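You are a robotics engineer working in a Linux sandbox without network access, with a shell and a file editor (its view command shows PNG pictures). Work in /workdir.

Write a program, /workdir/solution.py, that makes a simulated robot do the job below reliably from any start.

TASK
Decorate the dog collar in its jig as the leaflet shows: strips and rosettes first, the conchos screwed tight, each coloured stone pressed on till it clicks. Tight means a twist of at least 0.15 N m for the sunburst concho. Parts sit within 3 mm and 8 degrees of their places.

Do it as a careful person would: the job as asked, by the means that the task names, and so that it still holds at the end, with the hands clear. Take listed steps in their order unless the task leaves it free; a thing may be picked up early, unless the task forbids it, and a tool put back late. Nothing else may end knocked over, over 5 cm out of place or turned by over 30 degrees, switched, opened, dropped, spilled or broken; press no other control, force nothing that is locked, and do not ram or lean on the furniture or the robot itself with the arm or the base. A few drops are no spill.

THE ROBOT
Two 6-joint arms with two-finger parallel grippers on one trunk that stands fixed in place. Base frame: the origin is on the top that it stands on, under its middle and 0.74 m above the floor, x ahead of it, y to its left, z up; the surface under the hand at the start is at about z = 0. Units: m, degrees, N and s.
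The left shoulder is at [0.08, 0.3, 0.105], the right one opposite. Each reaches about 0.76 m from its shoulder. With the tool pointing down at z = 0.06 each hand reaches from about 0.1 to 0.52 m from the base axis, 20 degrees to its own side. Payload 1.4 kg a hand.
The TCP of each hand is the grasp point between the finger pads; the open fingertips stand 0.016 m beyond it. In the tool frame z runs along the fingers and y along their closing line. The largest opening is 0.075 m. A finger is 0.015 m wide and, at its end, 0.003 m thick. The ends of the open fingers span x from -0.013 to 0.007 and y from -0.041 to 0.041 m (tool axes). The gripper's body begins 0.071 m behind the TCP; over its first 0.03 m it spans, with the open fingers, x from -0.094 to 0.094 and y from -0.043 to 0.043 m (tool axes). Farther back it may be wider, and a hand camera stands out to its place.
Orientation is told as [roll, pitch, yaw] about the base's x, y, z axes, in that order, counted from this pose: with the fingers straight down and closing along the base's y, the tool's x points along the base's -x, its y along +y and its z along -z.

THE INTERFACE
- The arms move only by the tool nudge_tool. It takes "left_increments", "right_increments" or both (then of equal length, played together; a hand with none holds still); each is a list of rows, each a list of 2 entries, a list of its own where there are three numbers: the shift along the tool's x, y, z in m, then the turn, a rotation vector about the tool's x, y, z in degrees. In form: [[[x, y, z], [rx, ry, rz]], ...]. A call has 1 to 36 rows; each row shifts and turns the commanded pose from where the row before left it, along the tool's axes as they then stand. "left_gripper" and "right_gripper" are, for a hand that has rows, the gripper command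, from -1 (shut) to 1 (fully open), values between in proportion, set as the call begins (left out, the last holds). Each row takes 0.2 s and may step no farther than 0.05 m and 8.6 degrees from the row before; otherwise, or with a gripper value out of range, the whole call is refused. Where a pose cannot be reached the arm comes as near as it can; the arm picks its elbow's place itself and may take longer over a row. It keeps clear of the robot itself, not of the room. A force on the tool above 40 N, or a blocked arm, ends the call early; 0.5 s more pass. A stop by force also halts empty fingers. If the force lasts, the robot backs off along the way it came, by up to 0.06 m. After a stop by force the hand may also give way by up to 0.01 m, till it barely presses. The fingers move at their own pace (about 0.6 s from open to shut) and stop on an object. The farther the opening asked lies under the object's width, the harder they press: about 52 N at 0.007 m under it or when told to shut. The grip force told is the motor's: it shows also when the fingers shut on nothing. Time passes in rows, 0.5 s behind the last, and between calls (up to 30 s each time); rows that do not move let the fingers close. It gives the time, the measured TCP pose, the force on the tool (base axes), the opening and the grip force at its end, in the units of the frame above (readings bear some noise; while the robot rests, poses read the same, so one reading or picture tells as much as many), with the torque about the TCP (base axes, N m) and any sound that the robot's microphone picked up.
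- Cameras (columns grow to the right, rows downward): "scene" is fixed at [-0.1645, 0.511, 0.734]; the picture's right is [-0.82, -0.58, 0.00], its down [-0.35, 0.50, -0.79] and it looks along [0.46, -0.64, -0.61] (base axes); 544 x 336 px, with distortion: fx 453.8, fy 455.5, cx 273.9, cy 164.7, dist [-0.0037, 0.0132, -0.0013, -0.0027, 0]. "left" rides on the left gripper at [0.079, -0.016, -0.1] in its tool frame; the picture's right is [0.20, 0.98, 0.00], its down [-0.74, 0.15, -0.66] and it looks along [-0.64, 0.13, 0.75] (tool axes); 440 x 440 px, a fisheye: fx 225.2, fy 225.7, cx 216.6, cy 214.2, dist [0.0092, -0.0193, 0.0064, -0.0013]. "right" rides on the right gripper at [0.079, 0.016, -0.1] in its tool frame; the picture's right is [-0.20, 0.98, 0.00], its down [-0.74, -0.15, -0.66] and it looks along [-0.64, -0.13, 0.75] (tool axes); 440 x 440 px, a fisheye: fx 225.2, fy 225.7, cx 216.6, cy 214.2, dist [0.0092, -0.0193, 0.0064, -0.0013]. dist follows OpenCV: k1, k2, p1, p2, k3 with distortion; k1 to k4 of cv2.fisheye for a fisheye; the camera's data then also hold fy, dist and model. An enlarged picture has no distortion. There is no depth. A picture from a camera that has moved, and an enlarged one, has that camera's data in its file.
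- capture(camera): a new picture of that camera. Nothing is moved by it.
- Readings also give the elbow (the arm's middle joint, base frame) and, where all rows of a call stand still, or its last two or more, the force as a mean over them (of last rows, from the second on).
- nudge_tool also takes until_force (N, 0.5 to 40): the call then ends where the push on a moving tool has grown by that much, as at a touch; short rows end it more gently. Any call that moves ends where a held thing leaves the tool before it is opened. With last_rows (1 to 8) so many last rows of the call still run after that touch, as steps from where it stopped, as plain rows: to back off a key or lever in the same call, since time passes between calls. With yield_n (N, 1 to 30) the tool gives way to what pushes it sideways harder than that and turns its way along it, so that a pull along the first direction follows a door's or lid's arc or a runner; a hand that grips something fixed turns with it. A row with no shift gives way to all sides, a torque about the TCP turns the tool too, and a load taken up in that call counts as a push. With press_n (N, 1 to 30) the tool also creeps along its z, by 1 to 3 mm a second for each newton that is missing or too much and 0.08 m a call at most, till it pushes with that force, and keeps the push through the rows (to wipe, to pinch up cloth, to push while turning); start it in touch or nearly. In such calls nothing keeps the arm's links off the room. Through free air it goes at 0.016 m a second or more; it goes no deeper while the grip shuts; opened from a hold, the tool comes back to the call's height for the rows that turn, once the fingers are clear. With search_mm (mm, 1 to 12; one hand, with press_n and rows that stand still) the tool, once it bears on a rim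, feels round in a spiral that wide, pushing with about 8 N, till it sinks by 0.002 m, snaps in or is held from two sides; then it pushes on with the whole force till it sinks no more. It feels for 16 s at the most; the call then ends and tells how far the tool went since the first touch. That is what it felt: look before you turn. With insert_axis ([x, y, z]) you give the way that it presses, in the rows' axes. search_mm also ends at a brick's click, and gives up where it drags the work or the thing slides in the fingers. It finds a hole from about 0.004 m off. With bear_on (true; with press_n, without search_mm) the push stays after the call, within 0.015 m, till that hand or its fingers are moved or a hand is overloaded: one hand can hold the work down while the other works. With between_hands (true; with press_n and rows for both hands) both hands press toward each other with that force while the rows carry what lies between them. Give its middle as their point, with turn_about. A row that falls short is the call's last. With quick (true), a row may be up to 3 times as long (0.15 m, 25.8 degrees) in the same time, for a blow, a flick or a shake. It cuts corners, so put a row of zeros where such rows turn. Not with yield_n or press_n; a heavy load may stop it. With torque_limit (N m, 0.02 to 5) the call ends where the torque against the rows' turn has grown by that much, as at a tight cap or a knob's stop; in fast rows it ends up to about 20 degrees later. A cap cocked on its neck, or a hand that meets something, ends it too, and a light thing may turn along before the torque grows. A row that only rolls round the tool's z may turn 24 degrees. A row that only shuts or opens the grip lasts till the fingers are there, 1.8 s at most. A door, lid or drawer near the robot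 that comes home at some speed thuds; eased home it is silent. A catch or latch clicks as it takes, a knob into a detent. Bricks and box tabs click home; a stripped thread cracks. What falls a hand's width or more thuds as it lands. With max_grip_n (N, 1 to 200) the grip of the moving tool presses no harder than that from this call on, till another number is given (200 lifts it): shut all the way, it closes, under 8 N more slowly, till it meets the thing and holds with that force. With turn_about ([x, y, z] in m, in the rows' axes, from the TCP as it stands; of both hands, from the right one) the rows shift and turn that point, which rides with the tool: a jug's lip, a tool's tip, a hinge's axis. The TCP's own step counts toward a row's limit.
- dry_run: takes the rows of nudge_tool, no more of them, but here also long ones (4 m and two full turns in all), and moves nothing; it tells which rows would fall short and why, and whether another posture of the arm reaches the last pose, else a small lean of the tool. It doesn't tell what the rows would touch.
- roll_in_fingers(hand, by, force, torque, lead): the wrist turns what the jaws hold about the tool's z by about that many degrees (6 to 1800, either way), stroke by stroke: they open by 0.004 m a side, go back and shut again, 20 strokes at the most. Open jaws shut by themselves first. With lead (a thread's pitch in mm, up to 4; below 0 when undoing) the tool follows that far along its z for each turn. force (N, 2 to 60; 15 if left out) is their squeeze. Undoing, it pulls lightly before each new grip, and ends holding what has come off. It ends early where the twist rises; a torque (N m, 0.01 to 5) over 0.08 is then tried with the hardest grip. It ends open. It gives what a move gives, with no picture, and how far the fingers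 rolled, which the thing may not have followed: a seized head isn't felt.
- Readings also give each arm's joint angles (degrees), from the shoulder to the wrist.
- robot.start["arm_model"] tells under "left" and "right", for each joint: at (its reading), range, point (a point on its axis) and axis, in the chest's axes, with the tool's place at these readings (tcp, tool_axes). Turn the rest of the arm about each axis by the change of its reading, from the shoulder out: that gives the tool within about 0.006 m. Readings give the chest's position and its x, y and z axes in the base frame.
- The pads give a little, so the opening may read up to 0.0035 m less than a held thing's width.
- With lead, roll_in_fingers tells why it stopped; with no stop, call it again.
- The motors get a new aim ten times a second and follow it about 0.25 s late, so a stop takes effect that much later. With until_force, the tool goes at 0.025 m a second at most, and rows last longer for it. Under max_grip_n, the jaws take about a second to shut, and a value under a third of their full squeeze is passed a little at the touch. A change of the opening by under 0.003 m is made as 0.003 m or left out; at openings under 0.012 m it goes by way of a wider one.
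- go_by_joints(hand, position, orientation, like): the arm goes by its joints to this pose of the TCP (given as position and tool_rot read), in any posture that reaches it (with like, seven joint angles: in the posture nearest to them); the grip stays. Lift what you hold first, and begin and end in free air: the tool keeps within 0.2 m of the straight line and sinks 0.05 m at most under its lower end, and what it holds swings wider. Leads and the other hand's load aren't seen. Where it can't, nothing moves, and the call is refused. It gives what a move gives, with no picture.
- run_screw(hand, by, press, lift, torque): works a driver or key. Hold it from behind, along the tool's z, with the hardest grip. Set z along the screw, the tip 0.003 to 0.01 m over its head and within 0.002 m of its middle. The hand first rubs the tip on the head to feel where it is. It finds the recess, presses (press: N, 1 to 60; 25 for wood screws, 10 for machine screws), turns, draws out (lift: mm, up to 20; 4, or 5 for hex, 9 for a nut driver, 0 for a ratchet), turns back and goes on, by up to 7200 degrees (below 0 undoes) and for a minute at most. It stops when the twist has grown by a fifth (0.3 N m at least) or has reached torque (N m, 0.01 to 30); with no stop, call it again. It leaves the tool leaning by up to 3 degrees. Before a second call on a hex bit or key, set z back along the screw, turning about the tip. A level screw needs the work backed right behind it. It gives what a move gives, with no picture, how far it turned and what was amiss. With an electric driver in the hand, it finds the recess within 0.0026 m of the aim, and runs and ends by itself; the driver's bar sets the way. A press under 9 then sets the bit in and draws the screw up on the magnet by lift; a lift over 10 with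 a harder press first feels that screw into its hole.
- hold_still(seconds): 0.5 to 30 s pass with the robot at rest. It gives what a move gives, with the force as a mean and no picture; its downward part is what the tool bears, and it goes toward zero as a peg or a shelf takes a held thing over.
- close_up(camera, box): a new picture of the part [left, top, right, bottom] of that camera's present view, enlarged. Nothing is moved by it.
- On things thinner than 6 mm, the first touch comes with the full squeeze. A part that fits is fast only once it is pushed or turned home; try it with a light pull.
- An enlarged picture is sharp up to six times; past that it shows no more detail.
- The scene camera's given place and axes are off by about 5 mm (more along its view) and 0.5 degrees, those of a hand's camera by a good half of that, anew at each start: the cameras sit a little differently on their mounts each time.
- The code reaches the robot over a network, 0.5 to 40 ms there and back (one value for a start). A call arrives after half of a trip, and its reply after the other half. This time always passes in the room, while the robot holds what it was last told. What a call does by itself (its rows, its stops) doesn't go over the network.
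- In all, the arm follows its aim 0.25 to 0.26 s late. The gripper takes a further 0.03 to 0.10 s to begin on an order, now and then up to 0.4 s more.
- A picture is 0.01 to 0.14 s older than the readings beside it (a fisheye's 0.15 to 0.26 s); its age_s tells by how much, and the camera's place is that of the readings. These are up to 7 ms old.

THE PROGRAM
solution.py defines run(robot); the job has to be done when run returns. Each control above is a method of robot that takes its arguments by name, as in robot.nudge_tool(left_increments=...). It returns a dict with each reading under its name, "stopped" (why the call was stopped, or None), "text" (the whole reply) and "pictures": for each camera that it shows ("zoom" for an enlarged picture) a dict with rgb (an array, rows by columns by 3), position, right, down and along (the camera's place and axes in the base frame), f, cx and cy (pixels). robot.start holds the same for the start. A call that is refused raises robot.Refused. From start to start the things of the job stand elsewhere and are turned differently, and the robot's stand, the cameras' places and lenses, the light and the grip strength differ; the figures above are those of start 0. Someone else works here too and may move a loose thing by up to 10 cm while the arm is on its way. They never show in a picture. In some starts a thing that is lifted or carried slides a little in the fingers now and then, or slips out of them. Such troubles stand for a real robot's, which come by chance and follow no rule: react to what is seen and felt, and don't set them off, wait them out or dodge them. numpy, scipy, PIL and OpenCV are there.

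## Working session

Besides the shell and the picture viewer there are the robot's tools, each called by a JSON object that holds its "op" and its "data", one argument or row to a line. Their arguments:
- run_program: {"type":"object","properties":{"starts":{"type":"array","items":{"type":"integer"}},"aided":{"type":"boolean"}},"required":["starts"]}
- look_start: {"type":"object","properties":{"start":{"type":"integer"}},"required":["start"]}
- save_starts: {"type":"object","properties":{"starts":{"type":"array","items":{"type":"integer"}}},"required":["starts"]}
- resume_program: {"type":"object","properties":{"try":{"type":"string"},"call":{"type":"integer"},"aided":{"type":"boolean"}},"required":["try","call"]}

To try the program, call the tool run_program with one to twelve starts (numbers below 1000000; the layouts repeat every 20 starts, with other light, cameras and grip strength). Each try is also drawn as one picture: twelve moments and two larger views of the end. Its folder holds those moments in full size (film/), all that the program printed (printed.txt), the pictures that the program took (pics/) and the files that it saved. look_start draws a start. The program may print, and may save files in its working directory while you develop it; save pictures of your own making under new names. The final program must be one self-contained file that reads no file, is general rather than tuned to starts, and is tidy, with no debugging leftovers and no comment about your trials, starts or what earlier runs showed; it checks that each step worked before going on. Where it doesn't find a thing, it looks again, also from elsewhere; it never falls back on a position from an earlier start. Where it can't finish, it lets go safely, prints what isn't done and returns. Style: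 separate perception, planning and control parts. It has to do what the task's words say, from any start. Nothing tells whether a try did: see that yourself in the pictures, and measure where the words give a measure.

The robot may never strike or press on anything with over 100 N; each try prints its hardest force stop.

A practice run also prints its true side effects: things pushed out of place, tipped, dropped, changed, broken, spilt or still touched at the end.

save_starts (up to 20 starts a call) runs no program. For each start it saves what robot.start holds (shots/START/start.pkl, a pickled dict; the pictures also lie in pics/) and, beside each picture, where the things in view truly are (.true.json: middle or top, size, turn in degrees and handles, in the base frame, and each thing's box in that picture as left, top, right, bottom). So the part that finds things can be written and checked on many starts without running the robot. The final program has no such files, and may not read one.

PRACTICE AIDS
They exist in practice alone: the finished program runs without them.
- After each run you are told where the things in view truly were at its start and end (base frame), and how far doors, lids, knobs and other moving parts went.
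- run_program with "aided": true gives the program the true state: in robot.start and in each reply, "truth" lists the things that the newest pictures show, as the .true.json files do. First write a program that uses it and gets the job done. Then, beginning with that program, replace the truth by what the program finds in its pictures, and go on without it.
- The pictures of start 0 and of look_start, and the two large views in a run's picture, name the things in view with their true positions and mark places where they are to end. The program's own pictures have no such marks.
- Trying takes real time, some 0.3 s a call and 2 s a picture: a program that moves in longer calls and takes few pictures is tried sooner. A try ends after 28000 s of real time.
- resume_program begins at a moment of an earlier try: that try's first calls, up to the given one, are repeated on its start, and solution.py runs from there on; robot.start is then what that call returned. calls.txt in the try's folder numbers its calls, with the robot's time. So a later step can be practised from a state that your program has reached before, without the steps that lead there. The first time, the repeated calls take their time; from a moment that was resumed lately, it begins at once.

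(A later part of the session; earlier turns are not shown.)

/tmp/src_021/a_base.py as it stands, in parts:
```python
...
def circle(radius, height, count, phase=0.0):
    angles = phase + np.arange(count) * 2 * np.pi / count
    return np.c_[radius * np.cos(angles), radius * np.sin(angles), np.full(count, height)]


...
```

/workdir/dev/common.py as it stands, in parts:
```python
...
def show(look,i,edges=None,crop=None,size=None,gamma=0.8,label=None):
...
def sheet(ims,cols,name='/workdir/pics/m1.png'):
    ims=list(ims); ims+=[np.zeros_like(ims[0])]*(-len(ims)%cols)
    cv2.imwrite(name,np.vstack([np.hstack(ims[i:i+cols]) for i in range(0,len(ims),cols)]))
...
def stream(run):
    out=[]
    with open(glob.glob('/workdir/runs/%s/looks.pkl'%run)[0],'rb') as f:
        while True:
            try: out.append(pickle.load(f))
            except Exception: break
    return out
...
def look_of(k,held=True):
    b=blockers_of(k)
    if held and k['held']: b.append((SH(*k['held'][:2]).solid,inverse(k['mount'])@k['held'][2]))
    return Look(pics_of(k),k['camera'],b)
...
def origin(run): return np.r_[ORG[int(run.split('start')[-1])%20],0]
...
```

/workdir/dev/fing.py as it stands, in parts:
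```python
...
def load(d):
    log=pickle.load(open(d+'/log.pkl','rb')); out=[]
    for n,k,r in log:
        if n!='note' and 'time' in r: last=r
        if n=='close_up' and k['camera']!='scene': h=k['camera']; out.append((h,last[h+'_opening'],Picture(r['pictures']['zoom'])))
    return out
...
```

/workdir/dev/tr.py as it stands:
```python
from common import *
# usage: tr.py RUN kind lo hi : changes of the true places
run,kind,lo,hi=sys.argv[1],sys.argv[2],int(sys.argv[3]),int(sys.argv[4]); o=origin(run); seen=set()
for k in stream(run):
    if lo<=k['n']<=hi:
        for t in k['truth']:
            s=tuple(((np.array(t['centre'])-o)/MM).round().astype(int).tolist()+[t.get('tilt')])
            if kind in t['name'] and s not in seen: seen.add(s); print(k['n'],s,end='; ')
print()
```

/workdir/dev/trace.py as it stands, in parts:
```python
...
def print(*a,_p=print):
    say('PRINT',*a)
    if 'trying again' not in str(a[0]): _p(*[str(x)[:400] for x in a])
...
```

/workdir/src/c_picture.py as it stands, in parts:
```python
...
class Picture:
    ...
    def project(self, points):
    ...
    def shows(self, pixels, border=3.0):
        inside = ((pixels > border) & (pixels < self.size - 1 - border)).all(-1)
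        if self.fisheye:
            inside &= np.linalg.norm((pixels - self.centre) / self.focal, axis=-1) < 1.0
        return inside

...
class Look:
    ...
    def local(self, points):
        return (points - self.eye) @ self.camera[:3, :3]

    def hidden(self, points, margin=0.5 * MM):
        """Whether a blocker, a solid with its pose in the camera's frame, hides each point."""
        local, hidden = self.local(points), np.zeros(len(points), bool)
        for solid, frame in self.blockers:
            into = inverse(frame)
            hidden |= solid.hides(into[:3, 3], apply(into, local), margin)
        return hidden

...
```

{"op": "run_program", "data": {
  "starts": [86,87,94,96,106,101,102,103,105,107,108,109],
  "aided": true
}}

```text
start 86: the program ran to its end; ended at 403 s after 201 calls; force stops 0; side effects: none; picture: runs/026_start86/film.png
truly, at the start (base frame, m): leather overlay strip middle [0.375, 0.209, 0.018], turned -86.0 degrees; leather overlay strip middle [0.357, -0.07, 0.01], turned -99.0 degrees; leather rosette middle [0.325, 0.125, 0.018], turned -90.0 degrees; leather rosette middle [0.325, -0.165, 0.018], turned -90.0 degrees; leather rosette middle [0.325, 0.245, 0.018], turned -90.0 degrees; sunburst concho middle [0.431, 0.223, 0.005], turned -69.0 degrees; sunburst concho middle [0.292, -0.091, 0.01], turned 27.0 degrees; sunburst concho middle [0.359, -0.235, 0.005], turned -131.0 degrees; stone stud middle [0.433, -0.09, 0.006], turned 35.0 degrees; stone stud middle [0.395, 0.038, 0.014], turned -136.0 degrees; stone stud middle [0.284, 0.079, 0.006], turned -84.0 degrees; stone stud middle [0.408, -0.281, 0.006], turned -11.0 degrees; stone stud middle [0.376, 0.096, 0.014], turned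 -102.0 degrees; stone stud middle [0.452, -0.026, 0.006], turned 7.0 degrees; knurled pommel nut middle [0.365, 0.455, 0.011], turned 90.0 degrees; leather handle ring middle [0.29, 0.475, 0.007], turned -90.0 degrees
truly, at the end (base frame, m): leather overlay strip middle [0.24, 0.178, 0.015], turned -90.0 degrees; leather overlay strip middle [0.276, -0.075, 0.017], turned -105.0 degrees; leather rosette middle [0.325, 0.125, 0.018], turned -90.0 degrees; leather rosette middle [0.325, -0.165, 0.018], turned -90.0 degrees; leather rosette middle [0.325, 0.245, 0.018], turned -90.0 degrees; sunburst concho middle [0.431, 0.223, 0.005], turned -69.0 degrees; sunburst concho middle [0.292, -0.091, 0.01], turned 27.0 degrees; sunburst concho middle [0.359, -0.235, 0.005], turned -131.0 degrees; stone stud middle [0.433, -0.09, 0.006], turned 35.0 degrees; stone stud middle [0.395, 0.038, 0.014], turned -136.0 degrees; stone stud middle [0.284, 0.079, 0.006], turned -84.0 degrees; stone stud middle [0.408, -0.281, 0.006], turned -11.0 degrees; stone stud middle [0.376, 0.096, 0.014], turned -102.0 degrees; stone stud middle [0.452, -0.026, 0.006], turned 7.0 degrees; leather handle ring middle [0.29, 0.475, 0.007], turned -90.0 degrees; leather handle ring middle [0.22, 0.485, 0.007], turned -90.0 degrees
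Giving up: no black strip was found within reach.
Not done: the black strip -128 mm from the middle; the teal rosette +54 mm from the middle; the red rosette +0 mm from the middle; the teal rosette -54 mm from the middle; the silver concho +54 mm from the middle; the silver concho +0 mm from the middle; the silver concho -54 mm from the middle; the blue stone +160 mm from the middle; the red stone +128 mm from the middle; the white stone +96 mm f
calls 201 sim 402.8 real 658

start 87: the program ran to its end; ended at 1888 s after 775 calls; force stops 0; side effects: none; picture: runs/026_start87/film.png
truly, at the start (base frame, m): leather overlay strip middle [0.335, 0.165, 0.018], turned -90.0 degrees; leather overlay strip middle [0.335, -0.073, 0.01], turned -92.0 degrees; leather rosette middle [0.275, 0.075, 0.018], turned -90.0 degrees; leather rosette middle [0.275, -0.215, 0.018], turned -90.0 degrees; leather rosette middle [0.275, 0.195, 0.018], turned -90.0 degrees; sunburst concho middle [0.187, 0.287, 0.005], turned 160.0 degrees; sunburst concho middle [0.256, -0.046, 0.013], turned 176.0 degrees; sunburst concho middle [0.236, -0.344, 0.005], turned -37.0 degrees; stone stud middle [0.399, -0.227, 0.006], turned 16.0 degrees; stone stud middle [0.393, 0.158, 0.006], turned 1.0 degrees; stone stud middle [0.378, -0.102, 0.006], turned 158.0 degrees; stone stud middle [0.401, 0.047, 0.006], turned -50.0 degrees; stone stud middle [0.243, 0.263, 0.006], turned 116.0 degrees; stone stud middle [0.256, -0.15, 0.014], turned -147.0 degrees; knurled pommel nut middle [0.315, 0.405, 0.011], turned 90.0 degrees; steel butt ring middle [0.32, 0.48, 0.005], turned -90.0 degrees
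truly, at the end (base frame, m): leather overlay strip middle [0.19, 0.127, 0.015], turned -90.0 degrees; leather overlay strip middle [0.189, -0.129, 0.015], turned -90.0 degrees; leather rosette middle [0.189, -0.055, 0.015], turned -135.0 degrees; leather rosette middle [0.19, -0.001, 0.015], turned -90.0 degrees; leather rosette middle [0.19, 0.053, 0.015], turned -43.0 degrees; sunburst concho middle [0.19, -0.001, 0.022], turned 153.0 degrees; sunburst concho middle [0.19, 0.053, 0.022], turned -21.0 degrees; sunburst concho middle [0.19, -0.055, 0.022], turned 135.0 degrees; stone stud middle [0.19, -0.161, 0.023], turned 16.0 degrees; stone stud middle [0.19, -0.129, 0.023], turned 2.0 degrees; stone stud middle [0.19, 0.095, 0.023], turned 159.0 degrees; stone stud middle [0.19, -0.097, 0.023], turned -46.0 degrees; stone stud middle [0.19, 0.127, 0.023], turned 111.0 degrees; stone stud middle [0.19, 0.159, 0.023], turned -119.0 degrees; leather handle ring middle [0.24, 0.425, 0.007], turned -90.0 degrees; knurled pommel nut middle [0.315, 0.405, 0.011], turned 90.0 degrees
The collar is decorated.
calls 775 sim 1888.5 real 2637

start 94: the program ran to its end; ended at 1889 s after 764 calls; force stops 0; side effects: none; picture: runs/026_start94/film.png
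truly, at the start (base frame, m): leather overlay strip middle [0.385, 0.115, 0.018], turned -90.0 degrees; leather overlay strip middle [0.349, -0.149, 0.01], turned -84.0 degrees; leather rosette middle [0.325, 0.025, 0.018], turned -90.0 degrees; leather rosette middle [0.325, -0.265, 0.018], turned -90.0 degrees; leather rosette middle [0.325, 0.145, 0.018], turned -90.0 degrees; sunburst concho middle [0.334, -0.318, 0.009], turned -118.0 degrees; sunburst concho middle [0.436, -0.208, 0.005], turned 48.0 degrees; stone stud middle [0.405, -0.389, 0.006], turned -86.0 degrees; stone stud middle [0.286, -0.185, 0.006], turned -161.0 degrees; stone stud middle [0.447, -0.117, 0.006], turned -177.0 degrees; stone stud middle [0.442, -0.013, 0.006], turned 130.0 degrees; stone stud middle [0.462, 0.08, 0.006], turned -101.0 degrees; stone stud middle [0.405, 0.193, 0.01], turned 123.0 degrees; knurled pommel nut middle [0.365, 0.355, 0.011], turned 90.0 degrees; leather handle ring middle [0.29, 0.375, 0.007], turned -90.0 degrees; steel butt ring middle [0.37, 0.43, 0.005], turned -90.0 degrees
truly, at the end (base frame, m): leather overlay strip middle [0.24, 0.077, 0.015], turned -90.0 degrees; leather overlay strip middle [0.239, -0.179, 0.015], turned -90.0 degrees; leather rosette middle [0.239, -0.104, 0.015], turned -134.0 degrees; leather rosette middle [0.24, -0.051, 0.015], turned -90.0 degrees; leather rosette middle [0.239, 0.004, 0.015], turned -46.0 degrees; sunburst concho middle [0.24, 0.003, 0.022], turned -84.0 degrees; sunburst concho middle [0.24, -0.105, 0.022], turned -56.0 degrees; sunburst concho middle [0.24, -0.051, 0.022], turned -149.0 degrees; stone stud middle [0.24, 0.109, 0.023], turned -162.0 degrees; stone stud middle [0.24, 0.077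, 0.023], turned -162.0 degrees; stone stud middle [0.24, 0.045, 0.023], turned -178.0 degrees; stone stud middle [0.24, -0.147, 0.023], turned 130.0 degrees; stone stud middle [0.24, -0.179, 0.023], turned -129.0 degrees; stone stud middle [0.24, -0.211, 0.023], turned 88.0 degrees; leather handle ring middle [0.22, 0.385, 0.007], turned -90.0 degrees; leather handle ring middle [0.29, 0.375, 0.007], turned -90.0 degrees
The collar is decorated.
calls 764 sim 1888.8 real 2644

start 96: the program ran to its end; ended at 1892 s after 778 calls; force stops 0; side effects: none; picture: runs/026_start96/film.png
truly, at the start (base frame, m): leather overlay strip middle [0.395, -0.014, 0.018], turned -87.0 degrees; leather overlay strip middle [0.376, -0.338, 0.018], turned -88.0 degrees; leather rosette middle [0.325, -0.075, 0.018], turned -90.0 degrees; leather rosette middle [0.325, -0.365, 0.018], turned -90.0 degrees; leather rosette middle [0.325, 0.045, 0.018], turned -90.0 degrees; sunburst concho middle [0.433, 0.11, 0.005], turned -132.0 degrees; sunburst concho middle [0.432, -0.302, 0.005], turned 37.0 degrees; sunburst concho middle [0.371, -0.145, 0.013], turned 51.0 degrees; stone stud middle [0.465, -0.367, 0.006], turned 10.0 degrees; stone stud middle [0.243, 0.15, 0.006], turned -42.0 degrees; stone stud middle [0.444, -0.112, 0.006], turned -34.0 degrees; stone stud middle [0.447, -0.002, 0.006], turned 54.0 degrees; stone stud middle [0.178, -0.226, 0.006], turned 9.0 degrees; stone stud middle [0.461, -0.217, 0.006], turned -180.0 degrees; knurled pommel nut middle [0.365, 0.255, 0.011], turned 90.0 degrees; steel butt ring middle [0.37, 0.33, 0.005], turned -90.0 degrees
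truly, at the end (base frame, m): leather overlay strip middle [0.239, -0.278, 0.015], turned -90.0 degrees; leather overlay strip middle [0.239, -0.023, 0.015], turned -90.0 degrees; leather rosette middle [0.239, -0.097, 0.015], turned -90.0 degrees; leather rosette middle [0.24, -0.15, 0.015], turned -112.0 degrees; leather rosette middle [0.239, -0.204, 0.015], turned -113.0 degrees; sunburst concho middle [0.24, -0.205, 0.022], turned -150.0 degrees; sunburst concho middle [0.239, -0.151, 0.022], turned -177.0 degrees; sunburst concho middle [0.239, -0.097, 0.022], turned -168.0 degrees; stone stud middle [0.24, -0.311, 0.023], turned 11.0 degrees; stone stud middle [0.239, -0.023, 0.023], turned -43.0 degrees; stone stud middle [0.239, -0.055, 0.023], turned -35.0 degrees; stone stud middle [0.24, -0.247, 0.023], turned 55.0 degrees; stone stud middle [0.24, -0.279, 0.023], turned 10.0 degrees; stone stud middle [0.239, 0.009, 0.023], turned -180.0 degrees; tapered brass ferrule middle [0.225, 0.355, 0.008], turned -90.0 degrees; leather handle ring middle [0.22, 0.285, 0.007], turned -90.0 degrees
The collar is decorated.
calls 777 sim 1892.1 real 2726

start 106: the program ran to its end; ended at 2568 s after 955 calls; force stops 0; side effects: none; picture: runs/026_start106/film.png
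truly, at the start (base frame, m): leather overlay strip middle [0.375, 0.209, 0.018], turned -86.0 degrees; leather overlay strip middle [0.357, -0.07, 0.01], turned -99.0 degrees; leather rosette middle [0.325, 0.125, 0.018], turned -90.0 degrees; leather rosette middle [0.325, -0.165, 0.018], turned -90.0 degrees; leather rosette middle [0.325, 0.245, 0.018], turned -90.0 degrees; sunburst concho middle [0.431, 0.223, 0.005], turned -69.0 degrees; sunburst concho middle [0.292, -0.091, 0.01], turned 27.0 degrees; sunburst concho middle [0.359, -0.235, 0.005], turned -131.0 degrees; stone stud middle [0.433, -0.09, 0.006], turned 35.0 degrees; stone stud middle [0.395, 0.038, 0.014], turned -136.0 degrees; stone stud middle [0.284, 0.079, 0.006], turned -84.0 degrees; stone stud middle [0.408, -0.281, 0.006], turned -11.0 degrees; stone stud middle [0.376, 0.096, 0.014], turned -102.0 degrees; stone stud middle [0.452, -0.026, 0.006], turned 7.0 degrees; knurled pommel nut middle [0.365, 0.455, 0.011], turned 90.0 degrees; leather handle ring middle [0.29, 0.475, 0.007], turned -90.0 degrees
truly, at the end (base frame, m): leather overlay strip middle [0.239, 0.178, 0.015], turned -90.0 degrees; leather overlay strip middle [0.24, -0.078, 0.015], turned -90.0 degrees; leather rosette middle [0.24, 0.103, 0.015], turned -45.0 degrees; leather rosette middle [0.239, 0.048, 0.015], turned -58.0 degrees; leather rosette middle [0.24, -0.004, 0.015], turned -135.0 degrees; sunburst concho middle [0.239, 0.103, 0.022], turned -17.0 degrees; sunburst concho middle [0.24, -0.005, 0.022], turned 179.0 degrees; sunburst concho middle [0.24, 0.049, 0.022], turned 31.0 degrees; stone stud middle [0.24, -0.111, 0.023], turned 37.0 degrees; stone stud middle [0.24, -0.079, 0.023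], turned -134.0 degrees; stone stud middle [0.24, -0.047, 0.023], turned -97.0 degrees; stone stud middle [0.239, 0.145, 0.023], turned -41.0 degrees; stone stud middle [0.239, 0.177, 0.023], turned -101.0 degrees; stone stud middle [0.239, 0.209, 0.023], turned 5.0 degrees; leather handle ring middle [0.22, 0.485, 0.007], turned -90.0 degrees; leather handle ring middle [0.29, 0.475, 0.007], turned -90.0 degrees
The collar is decorated.
calls 955 sim 2567.7 real 3329

start 101: the program ran to its end; ended at 1753 s after 730 calls; force stops 0; side effects: none; picture: runs/026_start101/film.png
truly, at the start (base frame, m): leather overlay strip middle [0.395, 0.209, 0.018], turned -94.0 degrees; leather overlay strip middle [0.385, -0.135, 0.018], turned -90.0 degrees; leather rosette middle [0.325, 0.125, 0.018], turned -90.0 degrees; leather rosette middle [0.325, -0.165, 0.018], turned -90.0 degrees; leather rosette middle [0.325, 0.245, 0.018], turned -90.0 degrees; sunburst concho middle [0.332, 0.358, 0.005], turned 3.0 degrees; sunburst concho middle [0.456, -0.218, 0.005], turned -40.0 degrees; sunburst concho middle [0.448, -0.139, 0.005], turned -163.0 degrees; stone stud middle [0.348, -0.026, 0.014], turned 173.0 degrees; stone stud middle [0.303, -0.083, 0.014], turned -3.0 degrees; stone stud middle [0.351, -0.283, 0.006], turned 166.0 degrees; stone stud middle [0.426, -0.051, 0.006], turned 78.0 degrees; stone stud middle [0.156, 0.174, 0.006], turned -171.0 degrees; stone stud middle [0.44, -0.011, 0.006], turned 160.0 degrees; knurled pommel nut middle [0.365, 0.455, 0.011], turned 90.0 degrees; leather handle ring middle [0.29, 0.475, 0.007], turned -90.0 degrees
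truly, at the end (base frame, m): leather overlay strip middle [0.24, 0.177, 0.015], turned -90.0 degrees; leather overlay strip middle [0.239, -0.079, 0.015], turned -90.0 degrees; leather rosette middle [0.239, 0.104, 0.015], turned -112.0 degrees; leather rosette middle [0.239, 0.05, 0.015], turned -132.0 degrees; leather rosette middle [0.239, -0.005, 0.015], turned -133.0 degrees; sunburst concho middle [0.239, 0.103, 0.022], turned 89.0 degrees; sunburst concho middle [0.239, 0.049, 0.022], turned 47.0 degrees; sunburst concho middle [0.239, -0.005, 0.022], turned -62.0 degrees; stone stud middle [0.239, 0.209, 0.023], turned 173.0 degrees; stone stud middle [0.239, -0.079, 0.023], turned -3.0 degrees; stone stud middle [0.239, 0.145, 0.023], turned 152.0 degrees; stone stud middle [0.239, -0.047, 0.023], turned 78.0 degrees; stone stud middle [0.239, 0.177, 0.023], turned -168.0 degrees; stone stud middle [0.239, -0.111, 0.023], turned 161.0 degrees; leather handle ring middle [0.29, 0.475, 0.007], turned -90.0 degrees; leather handle ring middle [0.22, 0.485, 0.007], turned -90.0 degrees
The collar is decorated.
calls 730 sim 1753.3 real 2555

start 102: the program ran to its end; ended at 1924 s after 777 calls; force stops 0; side effects: none; picture: runs/026_start102/film.png
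truly, at the start (base frame, m): leather overlay strip middle [0.383, 0.051, 0.014], turned -82.0 degrees; leather overlay strip middle [0.379, -0.234, 0.018], turned -83.0 degrees; leather rosette middle [0.325, 0.025, 0.018], turned -90.0 degrees; leather rosette middle [0.325, -0.265, 0.018], turned -90.0 degrees; leather rosette middle [0.325, 0.145, 0.018], turned -90.0 degrees; sunburst concho middle [0.333, 0.258, 0.005], turned -148.0 degrees; sunburst concho middle [0.341, -0.075, 0.013], turned -30.0 degrees; sunburst concho middle [0.336, -0.14, 0.013], turned -87.0 degrees; stone stud middle [0.289, -0.219, 0.006], turned 2.0 degrees; stone stud middle [0.36, -0.031, 0.014], turned -167.0 degrees; stone stud middle [0.453, 0.016, 0.006], turned -134.0 degrees; stone stud middle [0.46, 0.156, 0.006], turned 47.0 degrees; stone stud middle [0.445, -0.225, 0.006], turned -60.0 degrees; stone stud middle [0.344, -0.339, 0.006], turned 151.0 degrees; knurled pommel nut middle [0.365, 0.355, 0.011], turned 90.0 degrees; leather handle ring middle [0.29, 0.375, 0.007], turned -90.0 degrees
truly, at the end (base frame, m): leather overlay strip middle [0.24, 0.077, 0.015], turned -90.0 degrees; leather overlay strip middle [0.241, -0.178, 0.015], turned -90.0 degrees; leather rosette middle [0.239, 0.003, 0.015], turned -88.0 degrees; leather rosette middle [0.24, -0.05, 0.015], turned -88.0 degrees; leather rosette middle [0.24, -0.105, 0.015], turned -91.0 degrees; sunburst concho middle [0.24, -0.05, 0.022], turned -92.0 degrees; sunburst concho middle [0.24, 0.004, 0.022], turned 134.0 degrees; sunburst concho middle [0.24, -0.104, 0.022], turned 72.0 degrees; stone stud middle [0.24, 0.11, 0.023], turned 3.0 degrees; stone stud middle [0.24, 0.078, 0.023],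 turned -166.0 degrees; stone stud middle [0.24, -0.146, 0.023], turned -165.0 degrees; stone stud middle [0.24, 0.046, 0.023], turned 47.0 degrees; stone stud middle [0.24, -0.178, 0.023], turned -60.0 degrees; stone stud middle [0.24, -0.21, 0.023], turned 151.0 degrees; leather handle ring middle [0.29, 0.375, 0.007], turned -90.0 degrees; leather handle ring middle [0.22, 0.385, 0.007], turned -90.0 degrees
The collar is decorated.
calls 777 sim 1924.5 real 2645

start 103: the program ran to its end; ended at 2358 s after 951 calls; force stops 0; side effects: none; picture: runs/026_start103/film.png
truly, at the start (base frame, m): leather overlay strip middle [0.334, 0.009, 0.018], turned -89.0 degrees; leather overlay strip middle [0.337, -0.335, 0.018], turned -82.0 degrees; leather rosette middle [0.275, -0.075, 0.018], turned -90.0 degrees; leather rosette middle [0.275, -0.365, 0.018], turned -90.0 degrees; leather rosette middle [0.275, 0.045, 0.018], turned -90.0 degrees; sunburst concho middle [0.395, -0.036, 0.005], turned -111.0 degrees; sunburst concho middle [0.306, -0.461, 0.005], turned 116.0 degrees; sunburst concho middle [0.381, -0.226, 0.005], turned 68.0 degrees; stone stud middle [0.134, -0.032, 0.006], turned -23.0 degrees; stone stud middle [0.306, -0.134, 0.014], turned 160.0 degrees; stone stud middle [0.266, -0.234, 0.014], turned -159.0 degrees; stone stud middle [0.412, 0.076, 0.006], turned 159.0 degrees; stone stud middle [0.303, -0.249, 0.014], turned 28.0 degrees; stone stud middle [0.398, -0.097, 0.006], turned 107.0 degrees; knurled pommel nut middle [0.315, 0.255, 0.011], turned 90.0 degrees; steel butt ring middle [0.32, 0.33, 0.005], turned -90.0 degrees
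truly, at the end (base frame, m): leather overlay strip middle [0.19, -0.278, 0.015], turned -90.0 degrees; leather overlay strip middle [0.19, -0.022, 0.015], turned -90.0 degrees; leather rosette middle [0.19, -0.203, 0.015], turned -157.0 degrees; leather rosette middle [0.19, -0.15, 0.015], turned -90.0 degrees; leather rosette middle [0.189, -0.095, 0.015], turned -46.0 degrees; sunburst concho middle [0.19, -0.204, 0.022], turned 176.0 degrees; sunburst concho middle [0.19, -0.15, 0.022], turned -160.0 degrees; sunburst concho middle [0.19, -0.096, 0.022], turned -135.0 degrees; stone stud middle [0.19, 0.01, 0.023], turned -22.0 degrees; stone stud middle [0.19, -0.022, 0.023], turned 161.0 degrees; stone stud middle [0.19, -0.054, 0.023], turned -157.0 degrees; stone stud middle [0.19, -0.246, 0.023], turned 162.0 degrees; stone stud middle [0.19, -0.278, 0.023], turned 15.0 degrees; stone stud middle [0.19, -0.31, 0.023], turned 108.0 degrees; leather handle ring middle [0.25, 0.345, 0.007], turned -90.0 degrees; leather handle ring middle [0.24, 0.275, 0.007], turned -90.0 degrees
The collar is decorated.
calls 951 sim 2357.7 real 3148

start 105: the program ran to its end; ended at 3429 s after 1537 calls; force stops 0; side effects: none; picture: runs/026_start105/film.png
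truly, at the start (base frame, m): leather overlay strip middle [0.335, -0.035, 0.018], turned -90.0 degrees; leather overlay strip middle [0.325, -0.384, 0.018], turned -85.0 degrees; leather rosette middle [0.275, -0.125, 0.018], turned -90.0 degrees; leather rosette middle [0.275, -0.415, 0.018], turned -90.0 degrees; leather rosette middle [0.275, -0.005, 0.018], turned -90.0 degrees; sunburst concho middle [0.318, -0.18, 0.013], turned 116.0 degrees; sunburst concho middle [0.248, -0.473, 0.005], turned -84.0 degrees; sunburst concho middle [0.406, -0.281, 0.005], turned 155.0 degrees; stone stud middle [0.281, -0.233, 0.014], turned -134.0 degrees; stone stud middle [0.369, -0.206, 0.01], turned 28.0 degrees; stone stud middle [0.406, -0.215, 0.006], turned -4.0 degrees; stone stud middle [0.241, -0.245, 0.006], turned -144.0 degrees; stone stud middle [0.413, -0.113, 0.006], turned -177.0 degrees; stone stud middle [0.357, -0.485, 0.006], turned 59.0 degrees; steel butt ring middle [0.32, 0.28, 0.005], turned -90.0 degrees; knurled pommel nut middle [0.315, 0.205, 0.011], turned 90.0 degrees
truly, at the end (base frame, m): leather overlay strip middle [0.19, -0.329, 0.015], turned -90.0 degrees; leather overlay strip middle [0.189, -0.074, 0.015], turned -90.0 degrees; leather rosette middle [0.189, -0.147, 0.015], turned -90.0 degrees; leather rosette middle [0.19, -0.2, 0.015], turned -90.0 degrees; leather rosette middle [0.189, -0.255, 0.015], turned -90.0 degrees; sunburst concho middle [0.19, -0.147, 0.022], turned -60.0 degrees; sunburst concho middle [0.19, -0.255, 0.022], turned -171.0 degrees; sunburst concho middle [0.19, -0.201, 0.022], turned 73.0 degrees; stone stud middle [0.19, -0.041, 0.023], turned -120.0 degrees; stone stud middle [0.19, -0.329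, 0.023], turned 25.0 degrees; stone stud middle [0.19, -0.105, 0.023], turned 13.0 degrees; stone stud middle [0.19, -0.297, 0.023], turned 172.0 degrees; stone stud middle [0.19, -0.073, 0.023], turned -164.0 degrees; stone stud middle [0.19, -0.361, 0.023], turned 60.0 degrees; leather handle ring middle [0.25, 0.295, 0.007], turned -90.0 degrees; leather handle ring middle [0.24, 0.225, 0.007], turned -90.0 degrees
The collar is decorated.
calls 1537 sim 3428.8 real 4246

start 107: the program ran to its end; ended at 1793 s after 736 calls; force stops 0; side effects: none; picture: runs/026_start107/film.png
truly, at the start (base frame, m): leather overlay strip middle [0.335, 0.165, 0.018], turned -90.0 degrees; leather overlay strip middle [0.335, -0.073, 0.01], turned -92.0 degrees; leather rosette middle [0.275, 0.075, 0.018], turned -90.0 degrees; leather rosette middle [0.275, -0.215, 0.018], turned -90.0 degrees; leather rosette middle [0.275, 0.195, 0.018], turned -90.0 degrees; sunburst concho middle [0.256, -0.046, 0.013], turned 176.0 degrees; sunburst concho middle [0.236, -0.344, 0.005], turned -37.0 degrees; stone stud middle [0.399, -0.227, 0.006], turned 16.0 degrees; stone stud middle [0.393, 0.158, 0.006], turned 1.0 degrees; stone stud middle [0.378, -0.102, 0.006], turned 158.0 degrees; stone stud middle [0.401, 0.047, 0.006], turned -50.0 degrees; stone stud middle [0.243, 0.263, 0.006], turned 116.0 degrees; stone stud middle [0.256, -0.15, 0.014], turned -147.0 degrees; knurled pommel nut middle [0.315, 0.405, 0.011], turned 90.0 degrees; steel butt ring middle [0.32, 0.48, 0.005], turned -90.0 degrees; leather handle ring middle [0.24, 0.425, 0.007], turned -90.0 degrees
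truly, at the end (base frame, m): leather overlay strip middle [0.19, 0.128, 0.015], turned -90.0 degrees; leather overlay strip middle [0.189, -0.128, 0.015], turned -90.0 degrees; leather rosette middle [0.19, 0.055, 0.015], turned -46.0 degrees; leather rosette middle [0.189, 0.0, 0.015], turned -90.0 degrees; leather rosette middle [0.189, -0.054, 0.015], turned -45.0 degrees; sunburst concho middle [0.189, -0.054, 0.022], turned 154.0 degrees; sunburst concho middle [0.189, 0.054, 0.022], turned -14.0 degrees; sunburst concho middle [0.189, 0.0, 0.022], turned 74.0 degrees; stone stud middle [0.189, -0.16, 0.023], turned 16.0 degrees; stone stud middle [0.189, -0.128, 0.023], turned 60.0 degrees; stone stud middle [0.189, 0.096, 0.023], turned 158.0 degrees; stone stud middle [0.189, -0.096, 0.023], turned -51.0 degrees; stone stud middle [0.189, 0.128, 0.023], turned 115.0 degrees; stone stud middle [0.189, 0.16, 0.023], turned -164.0 degrees; knurled pommel nut middle [0.315, 0.405, 0.011], turned 90.0 degrees; dog collar middle [0.189, -0.012, 0.015], turned -90.0 degrees
The collar is decorated.
calls 736 sim 1793.5 real 2516

start 108: the program ran to its end; ended at 1165 s after 504 calls; force stops 0; side effects: none; picture: runs/026_start108/film.png
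truly, at the start (base frame, m): leather overlay strip middle [0.337, 0.062, 0.018], turned -86.0 degrees; leather overlay strip middle [0.337, -0.283, 0.018], turned -87.0 degrees; leather rosette middle [0.275, -0.025, 0.018], turned -90.0 degrees; leather rosette middle [0.275, -0.315, 0.018], turned -90.0 degrees; leather rosette middle [0.275, 0.095, 0.018], turned -90.0 degrees; sunburst concho middle [0.137, 0.187, 0.005], turned -102.0 degrees; sunburst concho middle [0.398, -0.281, 0.005], turned 53.0 degrees; sunburst concho middle [0.295, -0.43, 0.005], turned -9.0 degrees; stone stud middle [0.407, -0.067, 0.006], turned 59.0 degrees; stone stud middle [0.392, -0.126, 0.006], turned -86.0 degrees; stone stud middle [0.296, -0.188, 0.014], turned 171.0 degrees; stone stud middle [0.315, -0.11, 0.014], turned -177.0 degrees; stone stud middle [0.404, 0.016, 0.006], turned -138.0 degrees; stone stud middle [0.236, -0.118, 0.006], turned 113.0 degrees; knurled pommel nut middle [0.315, 0.305, 0.011], turned 90.0 degrees; steel butt ring middle [0.32, 0.38, 0.005], turned -90.0 degrees
truly, at the end (base frame, m): leather overlay strip middle [0.191, 0.027, 0.015], turned -90.0 degrees; leather overlay strip middle [0.189, -0.229, 0.015], turned -91.0 degrees; leather rosette middle [0.191, -0.047, 0.015], turned -1.0 degrees; leather rosette middle [0.19, -0.102, 0.015], turned -91.0 degrees; leather rosette middle [0.19, -0.155, 0.015], turned -45.0 degrees; sunburst concho middle [0.09, 0.124, 0.005], turned -134.0 degrees; sunburst concho middle [0.19, -0.101, 0.022], turned -154.0 degrees; sunburst concho middle [0.19, -0.047, 0.022], turned 136.0 degrees; stone stud middle [0.407, -0.067, 0.006], turned 59.0 degrees; stone stud middle [0.392, -0.126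, 0.006], turned -86.0 degrees; stone stud middle [0.296, -0.188, 0.014], turned 171.0 degrees; stone stud middle [0.315, -0.11, 0.014], turned -177.0 degrees; stone stud middle [0.404, 0.016, 0.006], turned -138.0 degrees; stone stud middle [0.236, -0.118, 0.006], turned 113.0 degrees; leather handle ring middle [0.25, 0.395, 0.007], turned -90.0 degrees; leather handle ring middle [0.24, 0.325, 0.007], turned -90.0 degrees
Giving up: no silver concho was found within reach.
Not done: the silver concho -54 mm from the middle; the blue stone +160 mm from the middle; the red stone +128 mm from the middle; the white stone +96 mm from the middle; the white stone -96 mm from the middle; the red stone -128 mm from the middle; the blue stone -160 mm from the middle
calls 504 sim 1164.6 real 1696

start 109: the program ran to its end; ended at 1835 s after 753 calls; force stops 0; side effects: none; picture: runs/026_start109/film.png
truly, at the start (base frame, m): leather overlay strip middle [0.384, -0.008, 0.017], turned -87.0 degrees; leather overlay strip middle [0.386, -0.281, 0.015], turned -92.0 degrees; leather rosette middle [0.325, -0.075, 0.018], turned -90.0 degrees; leather rosette middle [0.325, -0.365, 0.018], turned -90.0 degrees; leather rosette middle [0.325, 0.045, 0.018], turned -90.0 degrees; sunburst concho middle [0.404, -0.099, 0.013], turned -105.0 degrees; sunburst concho middle [0.452, -0.209, 0.005], turned 85.0 degrees; sunburst concho middle [0.303, -0.167, 0.013], turned -136.0 degrees; stone stud middle [0.174, -0.145, 0.006], turned -178.0 degrees; stone stud middle [0.347, -0.252, 0.014], turned -11.0 degrees; stone stud middle [0.446, -0.296, 0.006], turned -23.0 degrees; stone stud middle [0.193, -0.448, 0.006], turned -27.0 degrees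; stone stud middle [0.429, -0.441, 0.006], turned -71.0 degrees; stone stud middle [0.368, -0.145, 0.014], turned -163.0 degrees; knurled pommel nut middle [0.365, 0.255, 0.011], turned 90.0 degrees; steel butt ring middle [0.37, 0.33, 0.005], turned -90.0 degrees
truly, at the end (base frame, m): leather overlay strip middle [0.24, -0.279, 0.015], turned -90.0 degrees; leather overlay strip middle [0.24, -0.023, 0.015], turned -91.0 degrees; leather rosette middle [0.24, -0.097, 0.015], turned -91.0 degrees; leather rosette middle [0.24, -0.151, 0.015], turned -89.0 degrees; leather rosette middle [0.24, -0.205, 0.015], turned -90.0 degrees; sunburst concho middle [0.24, -0.151, 0.022], turned -44.0 degrees; sunburst concho middle [0.24, -0.205, 0.022], turned 153.0 degrees; sunburst concho middle [0.24, -0.097, 0.022], turned 28.0 degrees; stone stud middle [0.24, 0.009, 0.023], turned -178.0 degrees; stone stud middle [0.24, -0.023, 0.023], turned -11.0 degrees; stone stud middle [0.24, -0.247, 0.023], turned -24.0 degrees; stone stud middle [0.24, -0.055, 0.023], turned -27.0 degrees; stone stud middle [0.24, -0.279, 0.023], turned -70.0 degrees; stone stud middle [0.24, -0.311, 0.023], turned -163.0 degrees; tapered brass ferrule middle [0.225, 0.355, 0.008], turned -90.0 degrees; leather handle ring middle [0.22, 0.285, 0.007], turned -90.0 degrees
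The collar is decorated.
calls 753 sim 1835.3 real 2569
```

```bash
cd /workdir; for r in runs/026_*; do echo "$r: $(grep TROUBLE $r/verbose.txt | cut -c1-70 | sed 's/TROUBLE//' | tr '\n' ';' | cut -c1-900)"; done; echo; awk '$1>=52' runs/026_start86/verbose.txt | grep -v " look " | cut -c1-170 | head -70
```

```text
runs/026_start101: 
runs/026_start102: 
runs/026_start103: 
runs/026_start105: 643  the concho doesn't sit yet;927  the concho doesn't sit yet;950  the right hand can't reach a pose;954  the concho doesn't sit yet;972  the right hand can't reach a pose;976  the concho doesn't sit yet;994  the right hand can't reach a pose;998  the concho doesn't sit yet;
runs/026_start106: 146  the strip didn't find its pin;
runs/026_start107: 
runs/026_start108: 
runs/026_start109: 441  the right hand was stopped: stopped in row 4 (right hand):;
runs/026_start86: 97  the right hand was stopped: stopped in row 8 (right hand): ;
runs/026_start87: 
runs/026_start94: 
runs/026_start96: 469  the concho doesn't sit yet;

53 SURVEY 14 mount 0.71
53 GRASP strip 0.128 ('left', 'black strip [135.5 160.4  16.0] t0', '[135.5 160.4  32.0] [-86   0   0]', 0.0357, 1.2) 0.1s
54   travel l 3 [135.5 160.4  57.0] [-86   0   0] err [ 0.5 -1.0  6.1]
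57   discover strip [135.5 160.4] black strip [135.5 157.8  16.0] t0 0.87
57   refresh True black strip [135.5 157.8  16.0] t0
57 GRASP strip 0.128 ('left', 'black strip [135.5 157.8  16.0] t0', '[135.5 157.8  32.0] [-86   0   0]', 0.0357, 0.5) 0.1s
59   settle [-0.9  0.6 -1.1  0.1  0.3  0.1] F [-0.3 -0.6 -0.3] q [-5, 18, 15, 17, -1, 5] [2, -10, -8, -13, 0, -4]
61   refresh True black strip [135.5 157.5  16.0] t0
63   glide [ 0.8 -0.1 -0.2 -0.1 -0.2  0.1] F [-0.4  0.0 -1.3] q [-6, 10, 11, -10, 1, 6] [2, -10, -8, -13, 0, -4]
65   shut 15 0.0259 9.6
67   travel l 3 [ -0.0 127.7  51.8] [-90   0   0] err [1.7 0.6 2.4]
69   held firm 0.93 [ 0.2 -0.1 -0.0  0.2  0.4 -0.1] [ 0.5 -0.1 14.6]
69   collar [ 0.0 -0.6 -0.1 -0.2 -0.0 -0.1] 1.00
69   PART at [ 1.6  2.1 39.6] tilt 0.5
71   settle [ 0.2 -0.2 -0.1  0.0 -0.2 -0.0] F [0.9 0.9 0.0] q [9, 5, 11, -11, 14, 7] [-3, -6, -8, 3, -5, -2]
73   held firm 0.5 [-0.5 -0.0  1.8  2.2  3.5 -0.6] slid 0.88 [ 1.7  0.0  2.8 -0.3  0.0  0.0] [ 2.2 -0.0 17.4]
73   collar [-0.1 -0.2  0.5 -0.1 -0.1 -0.1] 0.93
73   PART at [ 0.6  0.7 21.4] tilt 0.6
75   glide [ 0.5  0.1  0.3 -0.0 -0.1 -0.0] F [-0.9  0.5 -0.5] q [-6, 2, 3, -2, 6, -10] [-3, -6, -8, 3, -5, -2]
77   held firm 0.86 [-0.2 -0.0  0.3  0.1 -0.5 -0.0] [ 2.0 -0.0 17.7]
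77   collar [-0.0 -0.2  0.5  0.1  0.3 -0.2] 0.83
77   PART at [-0.0 -0.3 14.5] tilt 0.6
81   collar [-0.1 -0.2  0.5  0.1  0.2 -0.2] 0.85
81   on strip [-0.0 -0.2 -1.2 -0.3 -0.5 -0.2] 0.90
81 DONE the black strip +128 mm from the middle t=132 real=284
81 GRASP strip -0.128 ('right', 'black strip [ 117.6 -119.7    8.0] t0', '[ 117.6 -119.7   24.5] [81  0  0]', 0.0357, 3.0) 0.2s
82   travel l 3 [  4.0 296.0 140.0] [0 0 0] err [-0.7 -0.1 -1.6]
83   travel r 3 [ 117.6 -119.7   49.5] [81  0  0] err [ 1.7 -0.8  6.4]
86   refresh True black strip [ 117.3 -120.1    8.0] t0
86 GRASP strip -0.128 ('right', 'black strip [ 117.3 -120.1    8.0] t0', '[ 117.3 -120.1   24.5] [81  0  0]', 0.0357, 1.9) 0.3s
88   settle [-0.5 -0.5 -0.9 -0.1  0.1  0.1] F [ 0.4 -0.8 -0.6] q [0, 13, 14, -5, -2, -6] [-1, -9, -6, 3, 2, -1]
90   refresh True black strip [ 117.4 -120.3    8.0] t0
92   glide [-0.3 -0.6  1.3 -0.3 -0.0  0.0] F [1.7 1.6 0.8] q [7, 3, -10, 35, 22, 2] [-1, -9, -6, 3, 2, -1]
93   glide [ 0.2 -1.0  2.5 -0.2 -0.3  0.1] F [ 0.4 -0.2  0.6] q [3, -21, -2, 30, 31, -11] [-1, -9, -6, 3, 2, -1]
95   shut 15 0.0255 15.8
97 STOPPED stopped in row 8 (right hand): the held thing left the tool; the commanded pose is now the measured one time: 180.5
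left_position: [0.2454, 0.3489, 0.1399]
left_tool_rot: [0.9, -0.2, 0.2]
left_force: [-0.3, 0.6, -0.2]
left_ft_torque: [0.01, -0.02, -0.02]
left_opening: 0.0307
left_gripper_force: 0.0
left_joint angles: [-11.5, -8.4, 0.0, 109.0, 79.1, 90.9, -11.3]
left_elbow: [0.042, 0.2959, 0.366]
right
97 TROUBLE the right hand was stopped: stopped in row 8 (right hand): the held thing left the tool; the commanded pose is now the measured one
97 PRINT the black strip -128 mm from the middle: the right hand was stopped: stopped in row 8 (right hand): the held thing left the tool; the commanded pose is now the m
101   JUMP r [-0.4 -1.0 -2.9]
102 GRASP strip -0.128 None 0.0s
103   travel r 3 [  10.0 -195.0  150.0] [ 0 -3  0] err [-0.4  2.0 -3.9]
105   discover strip [  45.6 -109.3] None 0.39
105 GRASP strip -0.128 None 0.0s
106   travel r 3 [ 105.0 -230.0  150.0] [ 0 -3  0] err [-0.5  0.6  0.5]
108   refresh True silver concho [  54.6 -141.5    5.7] t25
109   discover strip [  46.6 -118.1] None 0.25
109 GRASP strip -0.128 None 0.0s
110   travel r 3 [ 105.0 -120.0  150.0] [ 0 -3  0] err [-0.3  0.3  1.8]
112   discover strip [  46.8 -110.7] None 0.14
113   discover stone [166.4  75.1] None 0.44
113 GRASP strip -0.128 None 0.0s
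114   travel r 3 [   4.0 -370.0  140.0] [0 0 0] err [1.7 0.4 0.4]
115   travel l 3 [105.0 -10.0 150.0] [ 0 -5 -2] err [-3.3  0.6  0.7]
117   discover strip [  46.9 -110.6] None 0.26
118   discover stone [ 138.7 -213.3] None 0.29
119   discover stone [136.5 191.4] None 0.26
120   discover stone [140.0 131.7] None 0.24
120 GRASP strip -0.128 None 0.0s
121   travel l 3 [ 10.0 -35.0 150.0] [ 0 -3  0] err [-1.2 -0.9 -4.1]
123   discover strip [  46.0 -114.9] None 0.26
123 GRASP strip -0.128 None 0.1s
```

```bash
cd /workdir/dev && cat v1.py; python3 tr.py 026_start86 strip 95 130 | head; python3 v1.py 026_start86 105 109 112 117 123 105w
```

```text
from common import *
# usage: v1.py RUN n1 n2 ... : the enlarged (or wide, with a 'w' suffix) pictures
A=stream(sys.argv[1]); ims=[]
for a in sys.argv[2:]:
    w=a.endswith('w'); n=int(a.rstrip('w')); k=min(A,key=lambda k:abs(k['n']-n)); l=look_of(k)
    ims.append(show(l,0 if w else -1,size=400,gamma=0.6,label='%d'%k['n']))
sheet(ims,min(3,len(ims)))
102 (0, 128, 15, 0); 102 (36, -125, 17, 21); 
```

View /workdir/pics/m1.png

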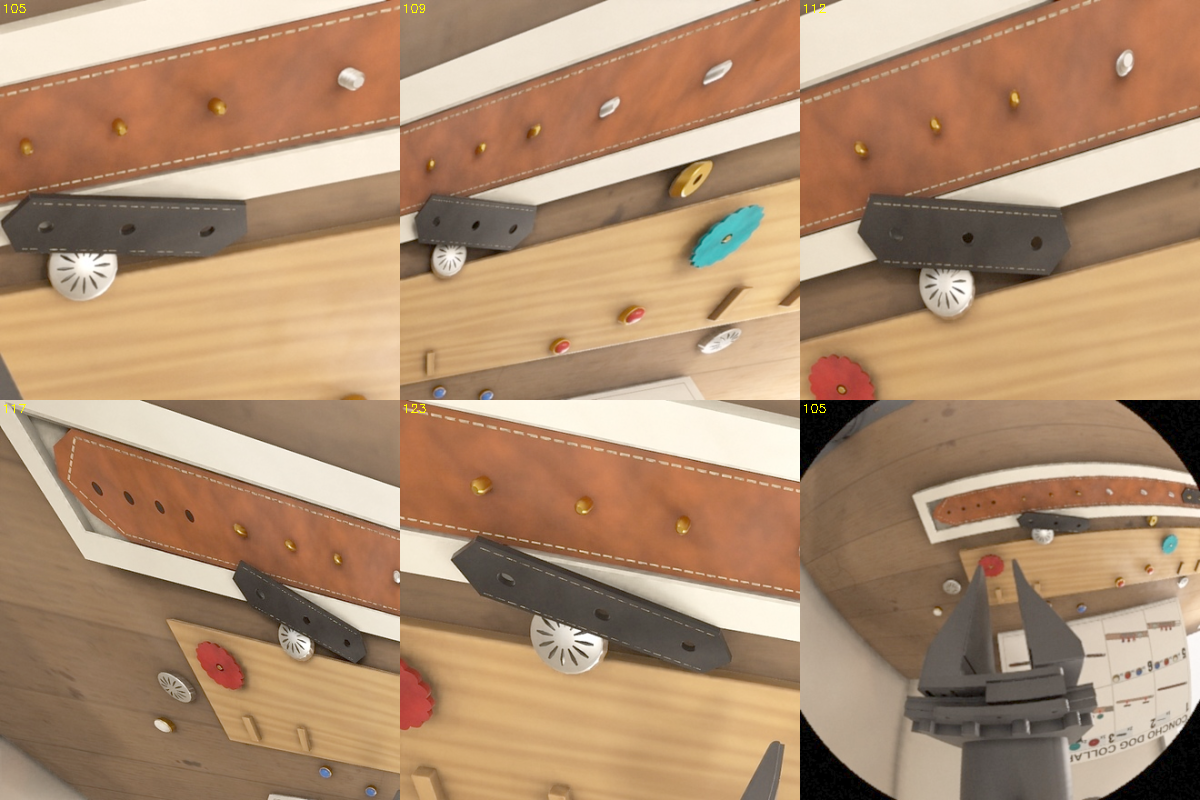

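```bash
cd /workdir/dev && python3 tr.py 026_start108 concho 0 600; grep -n "concho" ../runs/026_start108/verbose.txt | grep -v " on \|GRASP concho -0.054 None" | cut -c1-170 | tail -22; python3 - <<'EOF'
from common import *
A=stream('026_start108'); o=origin('026_start108'); P=np.array([.09,.124,.005])-o; ims=[]
for k in A:
    if k['tag']=='look' and k['n']>425:
        l=look_of(k); u=l.pictures[0].project(l.local(P))
        if l.pictures[0].shows(u) and not l.hidden(P[None])[0] and np.linalg.norm(P-l.eye)<0.34:
            im=show(l,0,size=400,gamma=0.7,label=str(k['n'])); cv2.circle(im,tuple((u*400/440).astype(int)),14,(0,255,0),1); ims.append(im)
ims=ims[:5]+[cv2.resize(cv2.imread('/workdir/shots/8/pics/000_scene.png')[:,100:436],(400,400))]
sheet(ims,3)
s=pickle.load(open('/workdir/shots/8/start.pkl','rb')); print(s['arm_model']['left']['range'],s['arm_model']['left']['point'])
EOF
```

```text
3 (-53, 287, 5, 0); 3 (208, -181, 5, 0); 3 (105, -330, 5, 0); 209 (1, 55, 44, 0); 213 (-1, 53, 29, 1); 217 (-1, 54, 25, 0); 225 (1, 54, 25, 0); 236 (1, 53, 24, 0); 247 (1, 53, 23, 0); 269 (0, 53, 22, 0); 315 (-100, 224, 5, 0); 332 (4, -4, 47, 1); 336 (-1, -1, 30, 1); 340 (0, 0, 25, 0); 340 (0, 54, 22, 0); 359 (0, -1, 24, 0); 370 (0, -1, 23, 0); 392 (0, -1, 22, 0); 
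6:8   discover concho [ 205.4 -182.4] silver concho [ 210.2 -180.6    0.5] t0 0.84
7:9   discover concho [ 103.4 -328.3] silver concho [ 105.6 -330.2   -0.0] t0 0.85
40:52   discover concho [-52.5 284.7] silver concho [-52.8 286.8  -0.0] t0 0.79
191:193 GRASP concho 0.054 ('right', 'silver concho [ 105.6 -330.2   -0.0] t0', '[ 105.6 -330.2   19.0] [0 0 0]', 0.037, 1.1) 0.7s
195:198   refresh True silver concho [ 105.8 -331.1    0.3] t0
196:198 GRASP concho 0.054 ('right', 'silver concho [ 105.8 -331.1    0.3] t0', '[ 105.7 -331.1   19.3] [0 0 0]', 0.037, 0.9) 0.8s
199:201   refresh True silver concho [ 105.8 -331.0    0.0] t0
260:310 DONE the silver concho +54 mm from the middle t=680 real=1036
261:310 GRASP concho 0.0 ('left', 'silver concho [-52.8 286.8  -0.0] t0', '[-52.8 286.8  19.0] [0 0 0]', 0.037, 1.5) 0.5s
265:315   discover concho [-52.8 286.8] None 0.00
266:315   refresh False silver concho [-52.8 286.8  -0.0] t0
267:315 GRASP concho 0.0 ('right', 'silver concho [ 210.2 -180.6    0.5] t0', '[ 208.6 -180.6   19.4] [ 0 -6  0]', 0.037, 1.2) 0.6s
271:320   refresh True silver concho [ 209.9 -181.1    0.0] t0
272:320 GRASP concho 0.0 ('right', 'silver concho [ 209.9 -181.1    0.0] t0', '[ 208.3 -181.1   18.9] [ 0 -6  0]', 0.037, 0.9) 0.4s
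275:324   refresh True silver concho [ 210.0 -181.0    0.2] t0
336:431 DONE the silver concho +0 mm from the middle t=996 real=1490
436:499 PRINT Giving up: no silver concho was found within reach.
440:504 PRINT Not done: the silver concho -54 mm from the middle; the blue stone +160 mm from the middle; the red stone +128 mm from the middle; the white stone +96 mm fr
[[-148.0, 173.0], [-88.0, 118.0], [0.0, 0.0], [2.0, 175.0], [-88.0, 88.0], [2.0, 178.0], [-118.0, 118.0]] [[0.06, 0.3, -0.0409], [0.08, 0.2998, 0.0], [0.08, 0.2998, 0.0], [0.1927, 0.2988, 0.2388], [0.444, 0.2966, 0.2605], [0.4828, 0.2963, 0.1862], [0.443, 0.2962, 0.1512]]
```

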